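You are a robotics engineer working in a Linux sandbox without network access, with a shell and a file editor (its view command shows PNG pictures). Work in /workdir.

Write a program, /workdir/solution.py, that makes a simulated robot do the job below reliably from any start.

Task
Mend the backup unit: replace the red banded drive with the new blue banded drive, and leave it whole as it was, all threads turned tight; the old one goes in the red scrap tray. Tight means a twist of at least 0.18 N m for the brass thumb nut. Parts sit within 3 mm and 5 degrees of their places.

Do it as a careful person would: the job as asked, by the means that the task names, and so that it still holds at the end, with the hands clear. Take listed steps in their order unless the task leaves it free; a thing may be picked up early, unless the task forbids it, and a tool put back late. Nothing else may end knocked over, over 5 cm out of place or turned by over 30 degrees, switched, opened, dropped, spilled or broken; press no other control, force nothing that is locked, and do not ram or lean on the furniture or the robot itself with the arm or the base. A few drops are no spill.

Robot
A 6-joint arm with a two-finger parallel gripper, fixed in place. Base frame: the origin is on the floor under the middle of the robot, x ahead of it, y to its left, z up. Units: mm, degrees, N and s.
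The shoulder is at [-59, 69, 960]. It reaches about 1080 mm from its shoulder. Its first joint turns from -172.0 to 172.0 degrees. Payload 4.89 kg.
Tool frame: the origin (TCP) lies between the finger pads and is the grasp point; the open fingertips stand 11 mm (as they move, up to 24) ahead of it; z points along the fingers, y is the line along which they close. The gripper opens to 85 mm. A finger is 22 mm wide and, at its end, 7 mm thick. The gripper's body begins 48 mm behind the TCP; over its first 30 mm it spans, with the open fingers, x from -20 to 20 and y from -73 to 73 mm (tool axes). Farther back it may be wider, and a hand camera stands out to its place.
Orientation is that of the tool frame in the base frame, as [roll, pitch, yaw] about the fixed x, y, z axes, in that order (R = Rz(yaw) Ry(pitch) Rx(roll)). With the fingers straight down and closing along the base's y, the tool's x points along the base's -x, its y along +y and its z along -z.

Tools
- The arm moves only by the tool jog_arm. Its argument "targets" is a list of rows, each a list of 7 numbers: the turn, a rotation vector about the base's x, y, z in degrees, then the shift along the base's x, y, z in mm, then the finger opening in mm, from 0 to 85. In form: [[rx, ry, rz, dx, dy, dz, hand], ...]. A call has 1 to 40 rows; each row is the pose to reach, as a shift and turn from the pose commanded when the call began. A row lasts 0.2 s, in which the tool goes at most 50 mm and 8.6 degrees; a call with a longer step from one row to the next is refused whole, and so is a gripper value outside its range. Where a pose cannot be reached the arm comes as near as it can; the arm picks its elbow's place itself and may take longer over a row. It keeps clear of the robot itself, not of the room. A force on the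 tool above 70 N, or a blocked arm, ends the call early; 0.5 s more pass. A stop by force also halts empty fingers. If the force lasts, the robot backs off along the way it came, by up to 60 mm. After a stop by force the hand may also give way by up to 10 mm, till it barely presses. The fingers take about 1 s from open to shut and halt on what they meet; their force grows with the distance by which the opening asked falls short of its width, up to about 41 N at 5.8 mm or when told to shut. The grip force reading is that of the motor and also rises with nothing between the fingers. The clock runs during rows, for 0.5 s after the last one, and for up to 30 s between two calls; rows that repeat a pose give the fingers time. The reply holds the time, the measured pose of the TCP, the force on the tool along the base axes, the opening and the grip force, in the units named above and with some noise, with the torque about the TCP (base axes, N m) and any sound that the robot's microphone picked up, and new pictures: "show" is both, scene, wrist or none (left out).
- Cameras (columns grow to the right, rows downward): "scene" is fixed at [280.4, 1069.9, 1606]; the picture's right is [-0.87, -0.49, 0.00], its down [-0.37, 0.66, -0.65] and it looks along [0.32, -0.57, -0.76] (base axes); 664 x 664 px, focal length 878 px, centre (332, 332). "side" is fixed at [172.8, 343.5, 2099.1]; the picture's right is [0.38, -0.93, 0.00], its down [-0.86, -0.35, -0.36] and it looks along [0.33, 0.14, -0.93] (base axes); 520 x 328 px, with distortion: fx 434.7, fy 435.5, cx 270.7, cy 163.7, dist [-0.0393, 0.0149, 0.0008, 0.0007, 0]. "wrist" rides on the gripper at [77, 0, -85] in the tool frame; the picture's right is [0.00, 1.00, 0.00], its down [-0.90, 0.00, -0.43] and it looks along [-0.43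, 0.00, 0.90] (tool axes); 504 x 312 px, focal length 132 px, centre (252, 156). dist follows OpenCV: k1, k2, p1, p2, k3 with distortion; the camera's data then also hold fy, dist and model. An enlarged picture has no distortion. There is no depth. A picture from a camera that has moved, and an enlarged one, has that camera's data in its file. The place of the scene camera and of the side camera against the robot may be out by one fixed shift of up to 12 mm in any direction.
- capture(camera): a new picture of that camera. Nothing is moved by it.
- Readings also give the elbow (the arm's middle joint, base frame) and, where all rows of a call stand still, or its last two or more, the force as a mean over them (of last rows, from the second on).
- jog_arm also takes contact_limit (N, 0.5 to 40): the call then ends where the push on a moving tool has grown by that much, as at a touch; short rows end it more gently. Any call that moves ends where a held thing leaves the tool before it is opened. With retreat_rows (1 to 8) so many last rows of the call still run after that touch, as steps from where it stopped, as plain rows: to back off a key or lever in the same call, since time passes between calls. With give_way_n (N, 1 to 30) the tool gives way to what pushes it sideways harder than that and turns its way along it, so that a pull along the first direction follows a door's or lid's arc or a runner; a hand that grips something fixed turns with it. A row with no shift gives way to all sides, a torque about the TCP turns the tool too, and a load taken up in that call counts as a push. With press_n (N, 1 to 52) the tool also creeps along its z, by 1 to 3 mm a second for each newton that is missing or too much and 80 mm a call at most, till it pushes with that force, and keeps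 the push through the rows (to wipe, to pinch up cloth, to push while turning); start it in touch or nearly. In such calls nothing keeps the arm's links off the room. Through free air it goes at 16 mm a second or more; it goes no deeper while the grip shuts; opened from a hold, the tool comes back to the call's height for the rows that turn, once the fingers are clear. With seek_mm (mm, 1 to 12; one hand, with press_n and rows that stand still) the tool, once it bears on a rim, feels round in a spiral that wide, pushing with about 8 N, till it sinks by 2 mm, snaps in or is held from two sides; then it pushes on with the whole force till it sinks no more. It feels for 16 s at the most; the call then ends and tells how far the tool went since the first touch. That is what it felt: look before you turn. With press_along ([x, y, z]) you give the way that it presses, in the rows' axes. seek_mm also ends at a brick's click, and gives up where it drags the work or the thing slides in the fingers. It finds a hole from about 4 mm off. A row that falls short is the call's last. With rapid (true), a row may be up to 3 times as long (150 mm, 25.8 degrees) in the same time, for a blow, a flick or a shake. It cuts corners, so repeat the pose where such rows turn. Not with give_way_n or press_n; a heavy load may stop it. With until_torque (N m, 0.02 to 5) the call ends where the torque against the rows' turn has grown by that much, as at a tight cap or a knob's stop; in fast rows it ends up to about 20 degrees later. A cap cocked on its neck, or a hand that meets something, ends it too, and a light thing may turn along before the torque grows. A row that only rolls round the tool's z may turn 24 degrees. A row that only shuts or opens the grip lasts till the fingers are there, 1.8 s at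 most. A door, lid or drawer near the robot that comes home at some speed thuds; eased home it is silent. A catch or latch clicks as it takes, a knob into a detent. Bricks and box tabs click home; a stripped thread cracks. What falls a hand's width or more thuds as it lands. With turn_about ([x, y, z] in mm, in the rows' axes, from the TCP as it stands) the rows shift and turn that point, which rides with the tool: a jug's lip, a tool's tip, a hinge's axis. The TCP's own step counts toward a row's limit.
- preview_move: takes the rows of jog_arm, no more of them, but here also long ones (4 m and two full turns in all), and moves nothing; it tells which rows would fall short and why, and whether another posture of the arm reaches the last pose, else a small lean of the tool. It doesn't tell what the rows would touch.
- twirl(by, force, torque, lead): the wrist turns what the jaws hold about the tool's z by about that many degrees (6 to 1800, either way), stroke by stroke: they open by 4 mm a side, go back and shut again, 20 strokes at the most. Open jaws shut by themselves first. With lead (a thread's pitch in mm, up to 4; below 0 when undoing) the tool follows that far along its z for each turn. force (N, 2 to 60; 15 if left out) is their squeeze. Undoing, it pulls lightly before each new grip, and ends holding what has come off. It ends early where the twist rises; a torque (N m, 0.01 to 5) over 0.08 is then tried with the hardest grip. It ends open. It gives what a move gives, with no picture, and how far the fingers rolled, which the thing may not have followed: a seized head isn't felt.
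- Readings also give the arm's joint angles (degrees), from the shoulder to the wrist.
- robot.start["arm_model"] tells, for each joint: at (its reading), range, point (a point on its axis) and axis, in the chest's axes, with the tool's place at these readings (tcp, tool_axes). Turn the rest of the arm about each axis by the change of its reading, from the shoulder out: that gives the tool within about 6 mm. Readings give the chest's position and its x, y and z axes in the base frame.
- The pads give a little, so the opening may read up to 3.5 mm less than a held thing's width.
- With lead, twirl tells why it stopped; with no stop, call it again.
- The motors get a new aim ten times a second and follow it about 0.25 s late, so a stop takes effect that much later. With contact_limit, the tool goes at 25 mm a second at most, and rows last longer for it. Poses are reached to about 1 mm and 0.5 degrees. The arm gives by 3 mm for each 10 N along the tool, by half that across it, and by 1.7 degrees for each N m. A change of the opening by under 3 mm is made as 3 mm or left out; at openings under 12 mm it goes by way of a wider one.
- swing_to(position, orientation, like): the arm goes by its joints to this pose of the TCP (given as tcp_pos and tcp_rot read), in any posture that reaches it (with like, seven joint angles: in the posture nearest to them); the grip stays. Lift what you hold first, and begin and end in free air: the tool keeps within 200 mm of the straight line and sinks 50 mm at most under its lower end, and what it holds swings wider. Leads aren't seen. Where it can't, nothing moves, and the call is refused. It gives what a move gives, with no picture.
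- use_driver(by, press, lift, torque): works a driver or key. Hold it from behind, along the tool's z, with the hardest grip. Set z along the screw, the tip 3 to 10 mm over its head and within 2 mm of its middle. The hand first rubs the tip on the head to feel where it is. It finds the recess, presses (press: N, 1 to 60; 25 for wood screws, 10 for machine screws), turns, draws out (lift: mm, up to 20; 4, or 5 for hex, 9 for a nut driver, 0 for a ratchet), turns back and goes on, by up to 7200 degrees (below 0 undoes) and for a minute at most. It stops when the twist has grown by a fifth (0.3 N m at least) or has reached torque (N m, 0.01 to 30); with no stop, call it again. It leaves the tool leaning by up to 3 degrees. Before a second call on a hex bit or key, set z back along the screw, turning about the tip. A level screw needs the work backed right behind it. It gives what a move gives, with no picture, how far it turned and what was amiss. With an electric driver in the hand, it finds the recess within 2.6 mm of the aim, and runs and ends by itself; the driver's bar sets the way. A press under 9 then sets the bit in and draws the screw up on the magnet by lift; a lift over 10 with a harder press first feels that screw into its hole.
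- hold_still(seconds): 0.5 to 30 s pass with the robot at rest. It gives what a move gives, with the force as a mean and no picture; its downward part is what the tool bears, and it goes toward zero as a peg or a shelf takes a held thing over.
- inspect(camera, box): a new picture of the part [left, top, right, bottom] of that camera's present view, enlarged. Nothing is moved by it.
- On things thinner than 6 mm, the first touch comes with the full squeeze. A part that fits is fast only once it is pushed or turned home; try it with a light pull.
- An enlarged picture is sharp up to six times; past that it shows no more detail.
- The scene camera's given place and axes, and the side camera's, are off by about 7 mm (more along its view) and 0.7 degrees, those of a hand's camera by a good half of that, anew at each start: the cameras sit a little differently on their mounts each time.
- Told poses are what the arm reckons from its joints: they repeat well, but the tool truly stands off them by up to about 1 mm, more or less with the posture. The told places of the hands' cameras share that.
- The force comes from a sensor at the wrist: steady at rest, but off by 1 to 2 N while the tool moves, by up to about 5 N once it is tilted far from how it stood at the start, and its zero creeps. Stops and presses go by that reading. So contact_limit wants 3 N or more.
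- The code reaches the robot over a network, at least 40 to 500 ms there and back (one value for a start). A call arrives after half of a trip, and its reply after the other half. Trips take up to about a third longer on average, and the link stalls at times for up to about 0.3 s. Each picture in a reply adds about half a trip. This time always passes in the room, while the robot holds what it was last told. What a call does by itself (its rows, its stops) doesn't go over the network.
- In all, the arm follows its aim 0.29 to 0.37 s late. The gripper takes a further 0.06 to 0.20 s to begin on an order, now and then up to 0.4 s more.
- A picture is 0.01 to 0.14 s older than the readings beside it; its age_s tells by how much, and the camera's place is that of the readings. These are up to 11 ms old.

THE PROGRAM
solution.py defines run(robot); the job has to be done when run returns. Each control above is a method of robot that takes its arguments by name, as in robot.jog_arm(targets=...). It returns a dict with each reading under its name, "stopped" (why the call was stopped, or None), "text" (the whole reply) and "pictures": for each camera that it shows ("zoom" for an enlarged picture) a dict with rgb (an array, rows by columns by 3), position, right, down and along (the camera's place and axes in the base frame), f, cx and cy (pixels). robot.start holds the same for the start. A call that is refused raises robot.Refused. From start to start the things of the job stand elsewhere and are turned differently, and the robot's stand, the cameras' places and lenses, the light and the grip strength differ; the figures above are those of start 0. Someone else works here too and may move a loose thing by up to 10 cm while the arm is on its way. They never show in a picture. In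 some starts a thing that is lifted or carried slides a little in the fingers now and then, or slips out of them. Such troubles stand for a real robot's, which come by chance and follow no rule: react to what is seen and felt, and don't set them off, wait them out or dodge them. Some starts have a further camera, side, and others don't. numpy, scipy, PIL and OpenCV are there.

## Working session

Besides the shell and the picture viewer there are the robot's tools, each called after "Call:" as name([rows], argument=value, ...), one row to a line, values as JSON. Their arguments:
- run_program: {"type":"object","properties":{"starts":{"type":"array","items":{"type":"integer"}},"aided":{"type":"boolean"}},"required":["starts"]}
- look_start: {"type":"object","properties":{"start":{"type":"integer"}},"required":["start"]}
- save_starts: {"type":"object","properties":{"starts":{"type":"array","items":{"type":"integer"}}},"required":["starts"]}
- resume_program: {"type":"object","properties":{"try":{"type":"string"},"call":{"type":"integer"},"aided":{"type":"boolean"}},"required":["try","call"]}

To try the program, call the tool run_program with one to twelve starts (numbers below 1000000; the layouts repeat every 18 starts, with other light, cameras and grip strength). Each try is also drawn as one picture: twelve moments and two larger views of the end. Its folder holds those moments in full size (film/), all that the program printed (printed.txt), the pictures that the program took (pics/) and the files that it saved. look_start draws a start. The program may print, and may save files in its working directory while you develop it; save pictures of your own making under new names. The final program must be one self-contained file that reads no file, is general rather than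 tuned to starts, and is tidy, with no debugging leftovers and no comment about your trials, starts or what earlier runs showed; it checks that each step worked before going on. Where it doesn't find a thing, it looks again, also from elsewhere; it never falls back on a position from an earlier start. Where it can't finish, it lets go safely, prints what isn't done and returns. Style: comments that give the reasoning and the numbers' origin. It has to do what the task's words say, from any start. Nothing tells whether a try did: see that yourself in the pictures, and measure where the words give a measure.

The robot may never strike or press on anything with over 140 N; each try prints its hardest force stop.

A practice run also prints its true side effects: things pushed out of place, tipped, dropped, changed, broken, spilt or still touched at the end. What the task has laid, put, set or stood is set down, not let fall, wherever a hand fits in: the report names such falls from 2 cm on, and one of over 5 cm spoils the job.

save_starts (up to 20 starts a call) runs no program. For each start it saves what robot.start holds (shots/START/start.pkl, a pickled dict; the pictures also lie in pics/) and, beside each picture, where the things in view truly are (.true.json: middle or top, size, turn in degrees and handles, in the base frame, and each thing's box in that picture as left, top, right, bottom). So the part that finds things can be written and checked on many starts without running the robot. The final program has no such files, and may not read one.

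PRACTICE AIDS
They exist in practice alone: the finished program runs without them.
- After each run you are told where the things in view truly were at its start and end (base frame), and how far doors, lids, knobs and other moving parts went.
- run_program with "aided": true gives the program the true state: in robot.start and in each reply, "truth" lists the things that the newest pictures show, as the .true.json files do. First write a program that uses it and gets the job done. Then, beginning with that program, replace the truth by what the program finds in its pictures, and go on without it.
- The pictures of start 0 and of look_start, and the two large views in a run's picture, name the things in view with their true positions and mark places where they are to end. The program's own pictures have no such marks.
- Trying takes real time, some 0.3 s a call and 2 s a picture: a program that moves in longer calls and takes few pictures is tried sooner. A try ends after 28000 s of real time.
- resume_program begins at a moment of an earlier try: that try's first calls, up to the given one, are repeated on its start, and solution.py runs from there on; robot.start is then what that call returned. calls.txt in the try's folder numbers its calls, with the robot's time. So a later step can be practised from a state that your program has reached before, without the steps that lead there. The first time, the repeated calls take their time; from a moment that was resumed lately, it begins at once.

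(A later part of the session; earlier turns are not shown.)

```bash
cd /workdir; cat src/30_view.py src/40_parts.py
```

```text
# ---------------------------------------------------------------- pictures

def yellowness(rgb):
    return (np.minimum(rgb[..., 0], rgb[..., 1]) - rgb[..., 2]) / (rgb.max(-1) + 20)


def blueness(rgb):
    return (rgb[..., 2] - np.maximum(rgb[..., 0], 2 * rgb[..., 1] - rgb[..., 2])) / (rgb.max(-1) + 20)


def redness(rgb):
    return (rgb[..., 0] - rgb[..., 1:].max(-1)) / (rgb.max(-1) + 20)


def darkness(rgb):
    return -0.5 * np.log(rgb.mean(-1) + 20)


def white_balance(rgb):
    """Gains that take the colour cast out: most of a wide picture is grey."""
    log = np.log(rgb[(rgb.min(-1) > 50) & (rgb.max(-1) < 245)] + 1.0)
    return np.exp(-np.median(log - log.mean(1, keepdims=True), axis=0))


def told_camera(picture):
    axes = np.array([picture["right"], picture["down"], picture["along"]]).T
    return Pose(picture["position"], Rotation.from_matrix(axes).as_matrix())


class View:
    """A picture with its pinhole camera."""

    def __init__(self, picture, pose, gains):
        self.pose, self.f = pose, picture["f"]
        # cx and cy count from the picture's corner, array indices from a pixel's middle.
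        self.centre = vec(picture["cx"] - 0.5, picture["cy"] - 0.5)
        self.rgb = (picture["rgb"] * gains).astype(np.float32)
        self.size = np.array(self.rgb.shape[1::-1])

    def project(self, points):
        local = self.pose.inv()(points)
        return self.f * local[..., :2] / np.maximum(local[..., 2:], 1.0) + self.centre

    def ray(self, pixel):
        return normed(self.pose.R @ np.append((pixel - self.centre) / self.f, 1.0))

    def inside(self, pixels, margin=0):
        return np.all((pixels >= margin) & (pixels <= self.size - 1 - margin), axis=-1)

    def colours(self, pixels):
        """Colours at an array of pixels; black outside the picture."""
        rows = np.float32(pixels).reshape(-1, pixels.shape[-2], 2)
        found = cv2.remap(self.rgb, rows[..., 0], rows[..., 1], cv2.INTER_LINEAR)
        return found.reshape(pixels.shape[:-1] + (3,))

    def scale(self, point):
        """Pixels per mm at a point."""
        return self.f / max(self.pose.inv()(point)[2], 1.0)

    def patches(self, mask, least=12):
        """Patches of a mask: pixel area, middle, and the two ends of the longest axis."""
        mask = cv2.morphologyEx(np.uint8(mask), cv2.MORPH_CLOSE, np.ones((3, 3)))
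        mask = cv2.morphologyEx(mask, cv2.MORPH_OPEN, np.ones((2, 2)))
        found = []
        for outline in cv2.findContours(mask, cv2.RETR_LIST, cv2.CHAIN_APPROX_NONE)[0]:
            area = cv2.contourArea(outline, oriented=True)
            if -area >= least:  # holes run the other way round
                middle, (a, b), angle = cv2.minAreaRect(outline)
                half = bearing(angle + 90 * (a < b))[:2] * max(a, b) / 2
                found.append((len(outline) / 2 - area, vec(*middle), middle + np.outer([-1, 1], half)))
        return found


class Plan:
    """A view redrawn to scale on the x-y plane of a frame, `half` mm to each side."""

    def __init__(self, view, frame, half, step):
        self.frame, self.step = frame, step
        self.n = int(half / step)
        ticks = np.arange(-self.n, self.n + 1) * step
        x, y = np.meshgrid(ticks, ticks)
        pixels = view.project(frame(np.dstack([x, y, 0 * x])))
        self.seen = view.inside(pixels)
        self.rgb = view.colours(pixels)

    def point(self, column, row):
        return self.frame([(column - self.n) * self.step, (row - self.n) * self.step, 0])

    def blobs(self, mask, least):
        """Patches of the mask over `least` mm2, largest first: (frame with x along the
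        patch, length, width, area) of the tightest rectangle round each."""
        mask = cv2.morphologyEx(np.uint8(mask & self.seen), cv2.MORPH_OPEN, np.ones((2, 2)))
        found = []
        for outline in cv2.findContours(mask, cv2.RETR_EXTERNAL, cv2.CHAIN_APPROX_NONE)[0]:
            area = (cv2.contourArea(outline) + len(outline) / 2) * self.step ** 2
            if area >= least:
                (column, row), (a, b), angle = cv2.minAreaRect(outline)
                axes = self.frame.R @ turn((angle + 90 * (a < b)) * UP)
                found.append((Pose(self.point(column - 0.5, row - 0.5), axes),
                              (max(a, b) + 1) * self.step, (min(a, b) + 1) * self.step, area))
        return sorted(found, key=lambda blob: -blob[3])


# ---------------------------------------------------------------- fitting shapes to edges
# A shape is a function of the eye's place in the shape's own frame. It returns its visible
# edges as groups (points, tangents, outward directions, feature); the feature is a colour
# measure that falls when the edge is crossed outwards, or None for any change of colour.

def circle(centre, radius, feature, count=48):
    angle = np.linspace(0, 2 * np.pi, count, endpoint=False)
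    out = np.stack([np.cos(angle), np.sin(angle), 0 * angle], 1)
    return vec(*centre) + radius * out, np.cross(UP, out), out, feature


def cylinder_outline(eye, radius, low, high):
    """The silhouette of an upright cylinder's side, with the near halves of its two rims."""
    groups = []
    for z in (low, high):
        points, tangents, out, _ = circle((0, 0, z), radius, None, 48)
        near = out @ eye > radius
        groups.append((points[near], tangents[near], out[near], None))
    run = np.arange(low + 1, high - 0.9, 1.5)
    aside = np.degrees(np.arccos(min(radius / max(np.hypot(*eye[:2]), 1e-6), 1)))
    for out in (bearing(heading(eye) + aside), bearing(heading(eye) - aside)):
        groups.append((radius * out + np.outer(run, UP), np.tile(UP, (len(run), 1)),
                       np.tile(out, (len(run), 1)), None))
    return [group for group in groups if len(group[0]) and aside > 0]


def box_outline(eye, low, high, feature, spacing=2.0, trim=1.5):
    """The silhouette of a box: the edges between a face that is seen and one that is not."""
    bounds, groups = (vec(*low), vec(*high)), []
    for along in range(3):
        i, j = (along + 1) % 3, (along + 2) % 3
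        for si, sj in ((0, 0), (0, 1), (1, 0), (1, 1)):
            out = np.zeros(3)
            out[i], out[j] = 2 * si - 1, 2 * sj - 1
            if ((eye[i] - bounds[si][i]) * out[i] > 0) == ((eye[j] - bounds[sj][j]) * out[j] > 0):
                continue
            run = np.arange(low[along] + trim, high[along] - trim + 0.01, spacing)
            points = np.zeros((len(run), 3))
            points[:, along], points[:, i], points[:, j] = run, bounds[si][i], bounds[sj][j]
            groups.append((points, np.tile(np.eye(3)[along], (len(run), 1)),
                           np.tile(out, (len(run), 1)), feature))
    return groups


def find_edges(view, shape, pose, reach):
    """Searches across each edge of the shape, `reach` mm to either side. Returns the
    shape's points, the pixels found for them, the normals there, and the number sought."""
    found, sought = [], 0
    for points, tangents, outward, feature in shape(pose.inv()(view.pose.p)):
        at = view.project(pose(points))
        along = view.project(pose(points + 0.1 * tangents)) - at
        along /= np.linalg.norm(along, axis=1, keepdims=True) + 1e-9
        normal = along[:, ::-1] * [1, -1]
        normal *= np.sign(np.sum(normal * (view.project(pose(points + 0.1 * outward)) - at), 1))[:, None]
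        span = max(2.5, reach * view.scale(pose(points.mean(0))))
        usable = view.inside(at, 4)
        if not usable.any():
            continue
        points, at, along, normal = points[usable], at[usable], along[usable], normal[usable]
        sought += len(at)
        offsets = np.arange(-np.ceil(span) - 2, np.ceil(span) + 2.1, 0.5)
        line = at[:, None] + offsets[:, None] * normal[:, None]
        profile = sum(view.colours(line + k * along[:, None]) for k in (-1, 0, 1)) / 3
        profile = gaussian_filter1d(profile, 1.5, axis=1)
        if feature is None:
            log = np.log(profile + 20)
            slope = 0.4 * np.linalg.norm(log[:, 4:] - log[:, :-4], axis=2)
        else:
            slope = feature(profile[:, :-4]) - feature(profile[:, 4:])
        offsets = offsets[2:-2]
        slope = slope * view.inside(line[:, 2:-2], 3)
        # Of two edges the one nearer to where it was expected is preferred.
        best = np.argmax((slope * np.exp(-0.5 * (offsets / span) ** 2))[:, 1:-1], 1) + 1
        good = slope[np.arange(len(at)), best] > 0.03  # the grain makes steps of about 0.01
        # A colour measure is steepest off the edge's middle, so the plain colours place it.
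        change = np.linalg.norm(profile[:, 3:-1] - profile[:, 1:-3], axis=2) ** 2 + 1e-6
        offset = offsets[best]
        for _ in range(3):
            weights = change * np.exp(-0.5 * (offsets - offset[:, None]) ** 2)
            offset = weights @ offsets / weights.sum(1)
        found.append((points[good], (at + offset[:, None] * normal)[good], normal[good]))
    if not found:
        return np.zeros((0, 3)), np.zeros((0, 2)), np.zeros((0, 2)), 0
    return (*(np.concatenate(part) for part in zip(*found)), sought)


def fit_shape(views, shape, guess, spread, reaches=(2.5, 1.5, 1.0, 0.6)):
    """The pose near `guess` that lays the shape on the edges of the views, and the share of
    its edge points that then lie on an edge. `spread` tells how far the guess may be off
    (3 shifts in mm, 3 turns in degrees); 0 keeps that part fixed."""
    spread = vec(*spread)
    x, share = np.zeros(6), 0.0
    for reach in reaches:
        edges = [find_edges(view, shape, guess.nudged(x * spread), reach) for view in views]
        if sum(len(edge[0]) for edge in edges) < 12:
            return guess, 0.0

        def misses(x):
            pose = guess.nudged(x * spread)
            return np.concatenate([np.sum((view.project(pose(points)) - pixels) * normals, 1)
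                                   for view, (points, pixels, normals, _) in zip(views, edges)])

        for width in np.maximum(0.8, reach * views[0].scale(guess.p) * vec(0.6, 0.3, 0.15, 0.15)):
            miss = misses(x)
            slopes = np.stack([(misses(x + 1e-3 * e) - miss) / 1e-3 for e in np.eye(6)], 1)
            # Cauchy weights. Neighbouring points err alike, so each counts only as a
            # measurement good to 2 pixels against the guess.
            weights = 0.25 / (1 + (miss / width) ** 2)
            x = x - np.linalg.solve(slopes.T * weights @ slopes + np.eye(6),
                                    slopes.T @ (weights * miss) + x)
        share = np.sum(np.abs(misses(x)) < 1.5) / sum(edge[3] for edge in edges)
    return guess.nudged(x * spread), share


def scan_shape(views, shape, guess, shifts, slack):
    """The best of many shifts of a guess and its score, which tells how much the colour
    changes within `slack` mm across the shape's edges."""
    total, count = np.zeros(len(shifts)), 0
    for view in views:
        step = max(1.5, slack * view.scale(guess.p))
        for points, _, outward, feature in shape(guess.inv()(view.pose.p)):
            points, outward = points[::2], outward[::2]
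            normal = view.project(guess(points + 0.1 * outward)) - view.project(guess(points))
            normal *= step / (np.linalg.norm(normal, axis=1, keepdims=True) + 1e-9)
            at = view.project(guess(points) + shifts[:, None])
            inner, outer = view.colours(at - normal), view.colours(at + normal)
            if feature is None:
                change = 0.4 * np.linalg.norm(np.log((inner + 20) / (outer + 20)), axis=2)
            else:
                change = feature(inner) - feature(outer)
            total += np.sum(np.tanh(change / 0.1) * view.inside(at, step + 1), axis=1)
            count += len(points)
    return guess.shifted(shifts[np.argmax(total)]), total.max() / max(count, 1)


def search_shape(views, shape, guesses, shifts, spread, slack=1.2, tries=6):
    """Fits the shape from the most promising of the shifted guesses, and from the first
    guess as it stands, which wins when all is nearly even."""
    seeds = sorted((scan_shape(views, shape, guess, shifts, slack) for guess in guesses),
                   key=lambda seed: -seed[1])
    first = fit_shape(views, shape, guesses[0], spread)
    best = max((fit_shape(views, shape, pose, spread) for pose, _ in seeds[:tries]), key=lambda fit: fit[1])
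    return best if best[1] > first[1] + 0.02 else first


def around(half, step):
    """Level shifts of up to `half` mm each way."""
    ticks = np.arange(-half, half + 0.01, step)
    return grid(ticks, ticks, (0,))


# ---------------------------------------------------------------- the parts
# A part's frame has its origin in the middle of its top face and z up. The fingers close
# along its y unless it has fallen over.

def bore_shape(eye):
    return [circle((0, 0, 0), 3.35, None, 32)]


def nut_top_shape(eye):
    return bore_shape(eye) + [circle((0, 0, 0), 12.05, None, 64)]


def nut_shape(eye):
    """A knurled head of 26 by 14 mm on a collar of 15.6 by 6 mm."""
    rise = normed(eye - Nut.middle)[2]
    groups = []
    if rise > 0.3:
        groups += nut_top_shape(eye)
    if rise < -0.3:
        groups += [circle((0, 0, -20), 3.35, None, 32), circle((0, 0, -20), 7.8, None, 40)]
    if rise < -0.8:
        groups += [circle((0, 0, -14), 12.6, None, 64)]
    elif rise < 0.7:
        groups += cylinder_outline(eye, 12.8, -14, 0)
    if abs(rise) < 0.3:
        groups += cylinder_outline(eye, 7.8, -20, -14)
    return groups


def lid_shape(eye):
    return ([circle((x, 0, 0), 4.0, None, 32) for x in (-STUD, STUD)]
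            + box_outline(eye, *Lid.solids[1], darkness)
            + box_outline(eye, *Lid.solids[0], None, spacing=8, trim=10))


def bar_shape(eye):
    faces = [z for z, seen in ((0, eye[2] > 20), (-10, eye[2] < -30)) if seen]
    return ([circle((x, 0, z), 3.8, None, 32) for x in (-STUD, STUD) for z in faces]
            + box_outline(eye, *Bar.solids[0], yellowness, spacing=3))


def drive_shape(colour):
    return lambda eye: (box_outline(eye, (-5, -35, -14.5), (5, 35, 0), colour, spacing=1.5)
                        + box_outline(eye, *Drive.solids[0], None, spacing=3))


def tray_shape(eye):
    return box_outline(eye, (-72, -58, -26), (72, 58, 0), redness, spacing=4, trim=6)


def fingertips(width):
    """How far the fingertips stand ahead of the TCP: they swing on 57 mm links, from 24 mm
    when shut to 11 mm when open."""
    return np.sqrt(57 ** 2 - max(width / 2 - 6.5, 0) ** 2) - 33


def finger_drop(R):
    """How far the lowest corner of the fingers hangs under the point where the pads bear,
    which is 8 mm behind the tips; the fingers are 22 mm wide."""
    return 8 * abs(R[2, 2]) + 11 * abs(R[2, 0])


class Grip:
    """A way to hold a part: the part's pose in the tool frame, and the width held."""

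    def __init__(self, held, width):
        self.held, self.width = held, width
        self.opening = min(width + 18, 85)
        self.pads = vec(0, 0, fingertips(width) - 8)

    def tool(self, pose):
        """The tool's pose that goes with a pose of the part."""
        return pose * self.held.inv()


class Part:
    """A loose part. Each kind has:

    solids         the boxes that it is made of
    widths         its width along each axis that the fingers may close on, the best first
    middle         where the pads are to bear
    free_at, pull  how far it is lifted out of its place, and with how much force at most
    shape, agree   its outline, and the share of that which must be seen to trust a fit
    mask           the colour patch by which it is sought
    mark, ...      that patch's middle and length, and the part's axis that it runs along
    turns          the turns about that patch in which it may be lying
    size           how far it may reach from that patch
    footprint      half the room that it takes on the mat
    postures       (turn, cost) of the ways to set it down, in the unit's axes
    """

    pose = None   # None while it is in the fingers or lost
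    last = None   # its pose when it was last seen or held
    pull, gap, twin_cost = 10, 1.5, 15
    play = (3, 0.5, 5, 0.5, 5, 0.5)   # between the pads it can only slide and swivel
    postures = [((0, 0, 0), 0)]

    def corners(self, pose):
        return pose(np.concatenate([corners(*solid) for solid in self.solids]))

    def bulk(self, pose):
        """Points all through the part."""
        return pose(np.concatenate([grid(*np.linspace(*solid, 5).T) for solid in self.solids]))

    def underside(self, pose):
        """The height that the fingers must stay `gap` mm over."""
        return self.corners(pose)[:, 2].min()

    def twins(self, pose):
        """The poses in which the part looks the same."""
        return [pose, pose * level((0, 0, 0), 180)]

    def goals(self, pose, cost=0):
        """(pose, cost) of the ways to fill a place; best the same way round as before."""
        return [(twin, cost + self.twin_cost * (k > 0)) for k, twin in enumerate(self.twins(pose))]

    def rests(self, place, unit):
        """The goals for setting the part down on a place."""
        goals = []
        for rotvec, cost in self.postures:
            pose = Pose(R=unit.R @ turn(rotvec))
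            low, high = self.corners(pose).min(0), self.corners(pose).max(0)
            goals += self.goals(pose.shifted(place - np.append((low + high)[:2] / 2, low[2])), cost)
        return goals

    def grasp(self, pose, axis, lean):
        """The tool's pose for closing on the part along one of its axes."""
        across, width = pose.R[:, axis], self.widths[axis]
        R = hand(heading(across) + 90, lean)
        R = turn(swing(R[:, 1], across)) @ R
        pads = pose(self.middle)
        drop = finger_drop(R) + (width / 2 + 7) * abs(across[2])
        pads[2] = max(pads[2], self.underside(pose) + self.gap + drop)
        return Pose(pads - (fingertips(width) - 8) * R[:, 2], R)

    def grips(self, pose):
        """(grip, cost) of the ways to take the part when it lies so."""
        return [(Grip(self.grasp(twin, axis, lean).inv() * pose, width), 12 * (rank > 0))
                for twin in self.twins(pose)
                for rank, (axis, width) in enumerate(self.widths.items()) if abs(twin.R[2, axis]) < 0.7
                for lean in range(-45, 46, 5)]

    def let_down(self, grip, pose):
        """The tool's way from where the part first bears to where it is let go."""
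        return [grip.tool(pose)]


class Nut(Part):
    name, threaded = "thumb nut", False
    solids = [((-13, -13, -14), (13, 13, 0)), ((-8, -8, -20), (8, 8, -14))]
    widths, middle, gap, free_at, twin_cost = {1: 26, 2: 20}, vec(0, 0, -9), 3, 16, 0
    shape, agree = staticmethod(nut_shape), 0.65
    play = (0.3, 0.5, 5, 0.5, 3, 0.1)   # one view hardly tells a shift from a drop
    mark, mark_length, mark_axis, size, footprint = vec(0, 0, -7), 29, None, 35, (13, 13)
    # At 47 degrees it rests on the rims of head and collar.
    turns = [(180, 0, 0)] + [tilt * bearing(way) for tilt in (20, 47, 90) for way in range(0, 360, 20)]
    # Turning it over takes two quarter turns, with a rest on its side between them.
    postures = [((0, 0, 0), 0), ((-90, 0, 0), 20), ((0, -90, 0), 22), ((0, 90, 0), 26), ((90, 0, 0), 26)]

    @staticmethod
    def mask(rgb):
        return (yellowness(rgb) > 0.22) & (redness(rgb) < 0.35)

    def twins(self, pose):
        # The first of them has its x level.
        level_x = pose * level((0, 0, 0), heading(pose.R[2]) + 90) if 1 < pose.tilt < 179 else pose
        return [level_x * level((0, 0, 0), yaw) for yaw in range(0, 360, 30)]


class Lid(Part):
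    name = "lid"
    solids = [((-80, -48, -48), (80, 48, 0)), ((-23, -7, 0), (23, 7, 20))]
    widths, middle, free_at = {1: 14, 0: 46}, vec(0, 0, 9), 66
    shape, agree = staticmethod(lid_shape), 0.45
    mark, mark_length, mark_axis, size, footprint = vec(0, 0, 12), 48, 0, 100, (80, 48)
    turns = grid(range(-30, 31, 10), range(-30, 31, 10), range(-12, 13, 4))

    @staticmethod
    def mask(rgb):
        """The handle: narrow, and much darker than what is round it."""
        grey = rgb.max(-1)
        return grey < 0.55 * cv2.morphologyEx(grey, cv2.MORPH_CLOSE, np.ones((35, 35)))

    def underside(self, pose):
        return pose.p[2]


class Bar(Part):
    name = "clamp bar"
    solids = [((-72, -9, -10), (72, 9, 0))]
    widths, middle, free_at = {1: 18, 2: 10}, vec(0, 0, -5), 31
    shape, agree, mask = staticmethod(bar_shape), 0.55, staticmethod(Nut.mask)
    mark, mark_length, mark_axis, size, footprint = vec(0, 0, -5), 144, 0, 85, (72, 9)
    turns = grid((-30, 0, 30, 90), range(-9, 10, 3), range(-4, 5, 2))
    # From its side it is turned half way, and drops flat when it is let go.
    postures = [((0, 0, 0), 0), ((45, 0, 0), 20), ((-45, 0, 0), 20)]

    def twins(self, pose):
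        return super().twins(pose) + super().twins(pose * Pose((0, 0, -10), turn([180, 0, 0])))


class Drive(Part):
    solids = [((-5, -35, -100), (5, 35, 0))]
    widths, middle, pull, agree = {1: 70, 0: 10}, vec(0, 0, -20), 22, 0.4
    mark, mark_length, mark_axis, size, footprint = vec(0, 0, -6), 70, 1, 100, (50, 50)
    turns = [turn_vector(turn(yaw * UP) @ turn([0, tip, 0]))
             for yaw in (-4, 0, 4) for tip in range(-180, 180, 6)]

    def __init__(self, name, colour, free_at):
        self.name, self.colour, self.free_at = name, colour, free_at
        self.shape = drive_shape(colour)

    def mask(self, rgb):
        return self.colour(rgb) > 0.33

    def slanted(self, place, ways):
        """Goals for laying the drive flat on a place, with its foot towards one of the ways.
        The hand cannot lie that low, so the foot may have to be set down at a slant."""
        goals = []
        for way, slope in grid(ways, (0, 15, 30, 45, 60)):
            pose = Pose(R=turn(way * UP) @ turn([0, slope - 90, 0]))
            pose = pose.shifted(place + 50 * bearing(way) - pose([-5, 0, -100]))
            goals += [(twin, (slope / 15) ** 2) for twin in self.twins(pose)]
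        return goals

    def rests(self, place, unit):
        return self.slanted(place, unit.yaw + vec(0, 90, 180, 270))

    def let_down(self, grip, pose):
        """From a slant the head is lowered round the foot, while the drive swivels between
        the pads, until the fingers are 3 mm over the floor."""
        tool = grip.tool(pose)
        foot = min(pose([[-5, 0, -100], [5, 0, -100]]), key=lambda edge: edge[2])
        pads = tool(grip.pads) - foot
        length, lowest = np.linalg.norm(pads), finger_drop(tool.R) + 3
        if pose.tilt < 20 or pads[2] < lowest + 2:
            return [tool]
        slopes = np.linspace(np.arcsin(pads[2] / length), np.arcsin(lowest / length), 18)
        return [tool.shifted(length * (np.sin(s) * UP + np.cos(s) * bearing(heading(pads))) - pads)
                for s in slopes]
```

```bash
cd /workdir; cat src/50_arm.py src/60_eyes.py
```

```text
# ---------------------------------------------------------------- the arm

def line(start, goal, step, twist=None):
    """Poses from start to goal, at most `step` mm and 8 degrees apart. `twist` picks the
    way round for the turn about the tool's own axis."""
    tip = swing(start.R[:, 2], goal.R[:, 2])
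    roll = heading(((turn(tip) @ start.R).T @ goal.R)[:, 0])
    if twist is not None:
        roll = twist + wrap(roll - twist)
    count = int(max(np.linalg.norm(goal.p - start.p) / step, np.hypot(np.linalg.norm(tip), roll) / 8)) + 1
    return [Pose(start.p + k * (goal.p - start.p), turn(k * tip) @ start.R @ turn(k * roll * UP))
            for k in np.arange(1, count + 1) / count]


class Arm:
    """Moves the tool, and keeps the newest readings. `load` is the part in the fingers and
    `hold` the grip on it."""

    def __init__(self, robot):
        self.robot, self.load, self.hold, self.opening, self.heard = robot, None, None, 85.0, ""
        self.note(robot.start)
        model = robot.start["arm_model"]
        points, axes, tcp = vec(*model["point"]), vec(*model["axis"]), vec(*model["tcp"])
        self.base = points[0] + robot.start["chest position"]
        self.offset = (tcp - points[0]) @ axes[1]      # of the wrist, beside the arm's plane
        self.link = (points[5] - tcp) @ axes[5]        # between the wrist's joints
        self.wrist = (tcp - points[5]) @ axes[6]       # from the wrist to the TCP
        bones = np.cross(points[[3, 4]] - points[[1, 3]], axes[1])
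        # In its last few mm the straight elbow makes the arm slow and inexact.
        self.span = np.linalg.norm(bones, axis=1).sum() - 7

    @property
    def load_pose(self):
        return self.pose * self.hold.held

    def note(self, reply):
        rotation = Rotation.from_euler("xyz", reply["tcp_rot"], degrees=True)
        self.pose = Pose(reply["tcp_pos"], rotation.as_matrix())
        self.force = vec(*reply.get("mean force", reply["ft_force"]))
        self.torque = vec(*reply["ft_torque"])
        self.width = reply["grip_width"]
        self.heard += str(reply.get("heard") or "")
        # The pads give by up to 3.5 mm.
        if self.load and self.width < self.hold.width - 4:
            part, self.load = self.load, None
            part.last = self.load_pose
            raise Mishap(f"the {part.name} slipped out of the fingers")
        return reply

    def rest(self):
        """Lets the arm come to rest, so that the readings hold for the next picture."""
        self.note(self.robot.hold_still(seconds=0.5))

    def wrist_joints(self, pose):
        """The middles of the wrist's three joints, from the tool back to the forearm."""
        last = pose([0, 0, -self.wrist])
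        aside = np.degrees(np.arcsin(min(self.offset / np.hypot(*(last - self.base)[:2]), 1)))
        across = bearing(heading(last - self.base) - aside + 90)
        middle = last - self.link * normed(np.cross(pose.R[:, 2], across))
        return np.array([last, middle, middle - self.offset * across])

    def posture(self, pose):
        """How far upper arm and forearm must stretch for a pose, and the last joint's angle."""
        last, middle, first = self.wrist_joints(pose)
        return np.linalg.norm(first - self.base), -heading(pose.R.T @ (middle - last))

    def reaches(self, pose):
        stretch, roll = self.posture(pose)
        return stretch <= self.span and abs(roll) <= 168

    def within_reach(self, pose):
        """The pose, drawn towards the robot as far as needed."""
        inward = bearing(heading(self.base - pose.p))
        while self.posture(pose)[0] > self.span and (self.base - pose.p) @ inward > 300:
            pose = pose.shifted(2 * inward)
        return pose

    def follow(self, path, origin=None, **options):
        """Runs through the poses, a row each; False if a stop ended it. The rows count from
        `origin`, where the arm was last sent, or else from where it is."""
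        origin = origin or self.pose
        for first in range(0, len(path), 40):
            rows, spin = [], np.zeros(3)
            for pose in path[first:first + 40]:
                before, spin = spin, turn_vector(pose.R @ origin.R.T)
                if spin @ before < -90 ** 2:  # go on past half a turn
                    spin *= 1 - 360 / np.linalg.norm(spin)
                rows.append([float(v) for v in (*spin, *(pose.p - origin.p), self.opening)])
            if self.note(self.robot.jog_arm(targets=rows, **options))["stopped"]:
                return False
            origin = pose
        return True

    def way(self, start, goal, step):
        """A line of poses that keeps the last joint within its range."""
        return line(start, goal, step, self.posture(goal)[1] - self.posture(start)[1])

    def go(self, *goals):
        """A move through free air; slower with a part in the fingers."""
        path = [self.within_reach(pose) for start, goal in zip((self.pose, *goals), goals)
                for pose in self.way(start, goal, 26 if self.load else 42)]
        if not self.follow(path + path[-1:]) or np.linalg.norm(self.pose.p - path[-1].p) > 8:
            raise Mishap("the arm did not get where it was sent")

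    def settle(self, goal):
        """Each move ends up to 1 mm off, so the goal is sought up to three times."""
        for _ in range(3):
            self.go(goal)
            miss = self.pose.inv() * goal
            if np.hypot(*(self.pose.p - goal.p)[:2]) < 0.45 and np.abs(turn_vector(miss.R)).max() < 0.35:
                return

    def feel(self, goal, limit, step=5.0):
        """Moves until the force has changed by `limit`; True if the goal was reached."""
        return self.follow(line(self.pose, self.within_reach(goal), step), contact_limit=limit)

    def grip(self, opening):
        self.opening, self.load = opening, None
        self.follow([self.pose])

    def rise_to(self, height):
        if self.pose.p[2] < height - 2:
            self.go(self.pose.shifted((height - self.pose.p[2]) * UP))

    def travel(self, goal, height):
        """To the goal by way of a safe height of the TCP."""
        self.rise_to(height)
        self.go(goal.shifted(max(height - goal.p[2], 0) * UP))
        if goal.p[2] < height - 1:
            self.go(goal)


@functools.cache
def hand_points(opening):
    """Points all over fingers, links, body and camera, in the tool frame."""
    tip, half = fingertips(opening), opening / 2
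    outline = vec((11, half, tip - 38), (11, half, tip), (11, half + 7, tip), (11, half + 14, tip - 38),
                  (18, min(half + 45, 73), -42), (20, 73, -78), (38, 38, -100), (45, 45, -200))
    edge = np.concatenate([np.linspace(a, b, 6, endpoint=False) for a, b in zip(outline, outline[1:])])
    return np.concatenate([edge * (x, y, 1) for x in (-1, 0, 1) for y in (-1, 1)]
                          + [grid((-20, 0, 20), (-30, -15, 0, 15, 30), (-48,)),
                             grid((-64, -42, 42, 64, 81, 98), (-20, 0, 20), (-75, -115))])


def distances(points, things):
    """Each point's distance from the nearest of the things (pose, box); negative inside."""
    local = np.array([(points - pose.p) @ pose.R for pose, _ in things])
    bounds = np.array([box for _, box in things], float)[:, :, None]
    beyond = np.maximum(bounds[:, 0] - local, local - bounds[:, 1])
    return (np.linalg.norm(np.maximum(beyond, 0), axis=2) + np.minimum(beyond.max(2), 0)).min(0)


# ---------------------------------------------------------------- seeing

def spot_unit(view, heights):
    """The unit's frame from one picture, or None: two brass patches that are the right size
    when put 124 mm apart on a level, with the black handle between them. The drawings in
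    the leaflet are smaller than life and so seem to lie lower: the highest find is taken."""
    found = []
    for pair in itertools.combinations(view.patches(Nut.mask(view.rgb)), 2):
        rays = np.array([view.ray(middle) for _, middle, _ in pair])
        if rays[:, 2].max() > -0.3:
            continue
        rays /= -rays[:, 2:]
        nuts = view.pose.p + rays * 2 * STUD / np.linalg.norm(rays[0] - rays[1])
        frame = level(nuts.mean(0) - Nut.mark, heading(nuts[1] - nuts[0]))
        if not heights[0] < frame.p[2] < heights[1]:
            continue
        sizes = [np.sqrt(area) / view.scale(nut) for (area, _, _), nut in zip(pair, nuts)]
        handle, plate = (view.colours(view.project(frame(points))) for points in (
            grid((-12, 0, 12), (0,), (-6,)), grid((-60, -30, 0, 30, 60), (-34, 34), (LID_TOP,))))
        # The plate is an even grey, but for glare and what the handle hides.
        bright = np.median(plate)
        even = np.mean(np.abs(np.log((plate + 1) / (bright + 1))).max(1) < 0.3)
        if even > 0.65 and handle.mean(1).max() < 0.65 * bright and max(abs(size - 25) for size in sizes) < 8:
            found.append(frame)
    return max(found, key=lambda frame: frame.p[2], default=None)


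def spot_nut(view, guess, half):
    """Where the bore of an upright nut lies, within `half` mm of a guess, and how well the
    picture shows it. Only the nut's two rings are sought, as glare can bleach its colour."""
    pose, share = search_shape([view], nut_top_shape, [guess], around(half, 1.0), (3, 3, 6, 0, 0, 0), 0.8)
    return fit_shape([view], bore_shape, pose, (1, 1, 0, 0, 0, 0), (0.6, 0.4))[0].p, share


def crossing(views, pixels):
    """The point nearest to the rays through a pixel of each view, and by how much they miss."""
    rays = [view.ray(pixel) for view, pixel in zip(views, pixels)]
    across = [np.eye(3) - np.outer(ray, ray) for ray in rays]
    point = np.linalg.lstsq(sum(across), sum(m @ view.pose.p for m, view in zip(across, views)),
                            rcond=None)[0]
    return point, sum(np.linalg.norm(m @ (point - view.pose.p)) for m, view in zip(across, views))


def sightings(views, part):
    """Rough poses for a part from two views: coloured patches that are seen in both and
    have the length of the part's own."""
    found = []
    for pair in itertools.product(*(view.patches(part.mask(view.rgb), 40) for view in views)):
        middle, miss = crossing(views, [patch[1] for patch in pair])
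        lengths = [np.linalg.norm(patch[2][1] - patch[2][0]) / view.scale(middle)
                   for view, patch in zip(views, pair)]
        if miss > 10 or max(abs(length / part.mark_length - 1) for length in lengths) > 0.33:
            continue
        R = np.eye(3)
        if part.mark_axis is not None:
            first, second = pair[0][2], pair[1][2]
            if (first[1] - first[0]) @ (second[1] - second[0]) < 0:
                second = second[::-1]
            along = np.subtract(*(crossing(views, pixels)[0] for pixels in zip(first, second)))
            R = turn((heading(along) - 90 * part.mark_axis) * UP)
            if abs(along[2]) > 14:  # less may be the error of the crossing
                R = turn(swing(R[:, part.mark_axis], along)) @ R
        found.append(Pose(middle - R @ part.mark, R))
    return found


def identify(views, part, guess):
    """The part's full pose near a rough one, and the share of its outline that is seen."""
    guesses = [guess] + [guess * Pose().turned(rotvec, part.mark) for rotvec in part.turns]
    shifts = grid(*[np.arange(-6, 6.1, 2)] * 3)
    pose, share = search_shape(views, part.shape, guesses, shifts, (4, 4, 4, 8, 8, 8), 1.6, 60)
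    # Most often it rests on one of its faces, which fixes two of its turns.
    pose = part.twins(pose)[0]
    nearest = max(np.concatenate([pose.R.T, -pose.R.T]), key=lambda axis: axis[2])
    flat = pose.turned(swing(nearest, UP), pose(part.mark))
    flat, flat_share = fit_shape(views, part.shape, flat, (3, 3, 3, 0, 0, 3))
    return (flat, flat_share) if flat_share > share - 0.04 else (pose, share)


def bare_mat(view, unit):
    """A plan of the bench round the unit, and where on it the mat is bare: the largest
    bright area near the unit that no edge crosses."""
    plan = Plan(view, unit.shifted(MAT * UP), 480, 4.0)
    log = cv2.GaussianBlur(np.log(plan.rgb + 20), (0, 0), 1.0)
    slope = np.linalg.norm([*np.gradient(log, axis=(0, 1))], axis=0).max(-1)
    bare = plan.seen & (slope < 0.022) & (plan.rgb.min(-1) > 110)
    labels = cv2.connectedComponents(np.uint8(bare), connectivity=4)[1]
    near = np.hypot(*(np.indices(bare.shape) - plan.n)) * plan.step < 260
    return plan, np.uint8(bare & (labels == np.argmax(np.bincount(labels[near & bare], minlength=1))))


class Eyes:
    """The hand camera. Its pose is taken from the tool's, so that what it measures is right
    in the very readings that the arm is steered by."""

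    def __init__(self, arm):
        self.arm, self.lens = arm, arm.robot.start["pictures"]["wrist"]
        self.mount = self.told = arm.pose.inv() * told_camera(self.lens)
        self.gains = white_balance(self.lens["rgb"])

    def wide(self):
        self.arm.rest()
        picture = self.arm.robot.capture(camera="wrist")["pictures"]["wrist"]
        self.gains = white_balance(picture["rgb"])
        return View(picture, self.arm.pose * self.mount, self.gains)

    def look(self, points, margin):
        """An enlarged picture that shows the points with `margin` mm round them."""
        self.arm.rest()
        lens = View(self.lens, self.arm.pose * self.mount, 1.0)
        points = np.atleast_2d(points)
        pixels, margin = lens.project(points), margin * lens.scale(points.mean(0))
        low, high = pixels.min(0) - margin, pixels.max(0) + margin
        # Sharp up to six times. Whole steps keep the picture's proportions.
        steps = np.clip(np.ceil(((high - low) / lens.size).max() * 24), 4, 24)
        size = lens.size * steps / 24
        low = np.clip(np.round((low + high - size) / 2), 0, lens.size - size)
        reply = self.arm.robot.inspect(camera="wrist", box=[int(v) for v in (*low, *(low + size))])
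        return View(reply["pictures"]["zoom"], lens.pose, self.gains)

    def calibrate(self, seen, unit):
        """Corrects the mount so that all sightings (tool pose, stud, view, pixel, weight) of
        the two nuts agree; returns the unit's frame and the largest miss in mm."""
        def misses(x):
            mount, frame = self.told.nudged(x[:6]), level(unit.p + x[6:9], unit.yaw + x[9])
            found = []
            for tool, stud, view, pixel, weight in seen:
                view.pose, nut = tool * mount, frame([stud, 0, 0])
                found += list(weight * (view.project(nut) - pixel) / view.scale(nut))
            # A sighting is good to 0.15 mm; the mount as told, to 4 mm and 0.4 degrees.
            return np.concatenate([found, 0.15 * x[:3] / 4, 0.15 * x[3:6] / 0.4])

        fit = least_squares(misses, np.zeros(10), loss="soft_l1", f_scale=0.3)
        self.mount = self.told.nudged(fit.x[:6])
        return level(unit.p + fit.x[6:9], unit.yaw + fit.x[9]), np.abs(fit.fun[:-6]).max()

    def confirm(self, part, pose, spread, shifts):
        """The part's pose if it is seen near the given one, else None."""
        view = self.look(part.corners(pose), 10)
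        guesses = [pose.turned(yaw * UP) for yaw in ((0, -2, 2) if spread[5] else (0,))]
        pose, share = search_shape([view], part.shape, guesses, shifts, spread)
        return pose if share >= part.agree else None

    def in_hand(self):
        """Measures how the load sits between the fingers. Where it is not made out, the
        last measure stands."""
        arm, part = self.arm, self.arm.load
        points = part.corners(arm.load_pose)
        view = self.look(np.concatenate([points, points - 12 * UP]), 4)
        # The fit is made in a frame at the pads, with y along the closing line and z up.
        across = arm.pose.R[:, 1]
        along = normed(np.cross(across, UP))
        frame = Pose(arm.pose(arm.hold.pads), np.array([along, across, np.cross(along, across)]).T)
        view.pose, pose = frame.inv() * view.pose, frame.inv() * arm.load_pose
        swivels = sorted(range(-16, 17, 2), key=abs)
        guesses = [pose.turned((0, swivel, 0), np.zeros(3)) for swivel in swivels]
        shifts = grid(np.arange(-7.5, 7.6, 1.5), (0,), np.arange(-21, 4, 1.5))
        pose, share = search_shape([view], part.shape, guesses, shifts, part.play)
        if share >= part.agree - 0.1:  # the fingers hide some of it
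            arm.hold = Grip(arm.pose.inv() * frame * pose, arm.hold.width)
```

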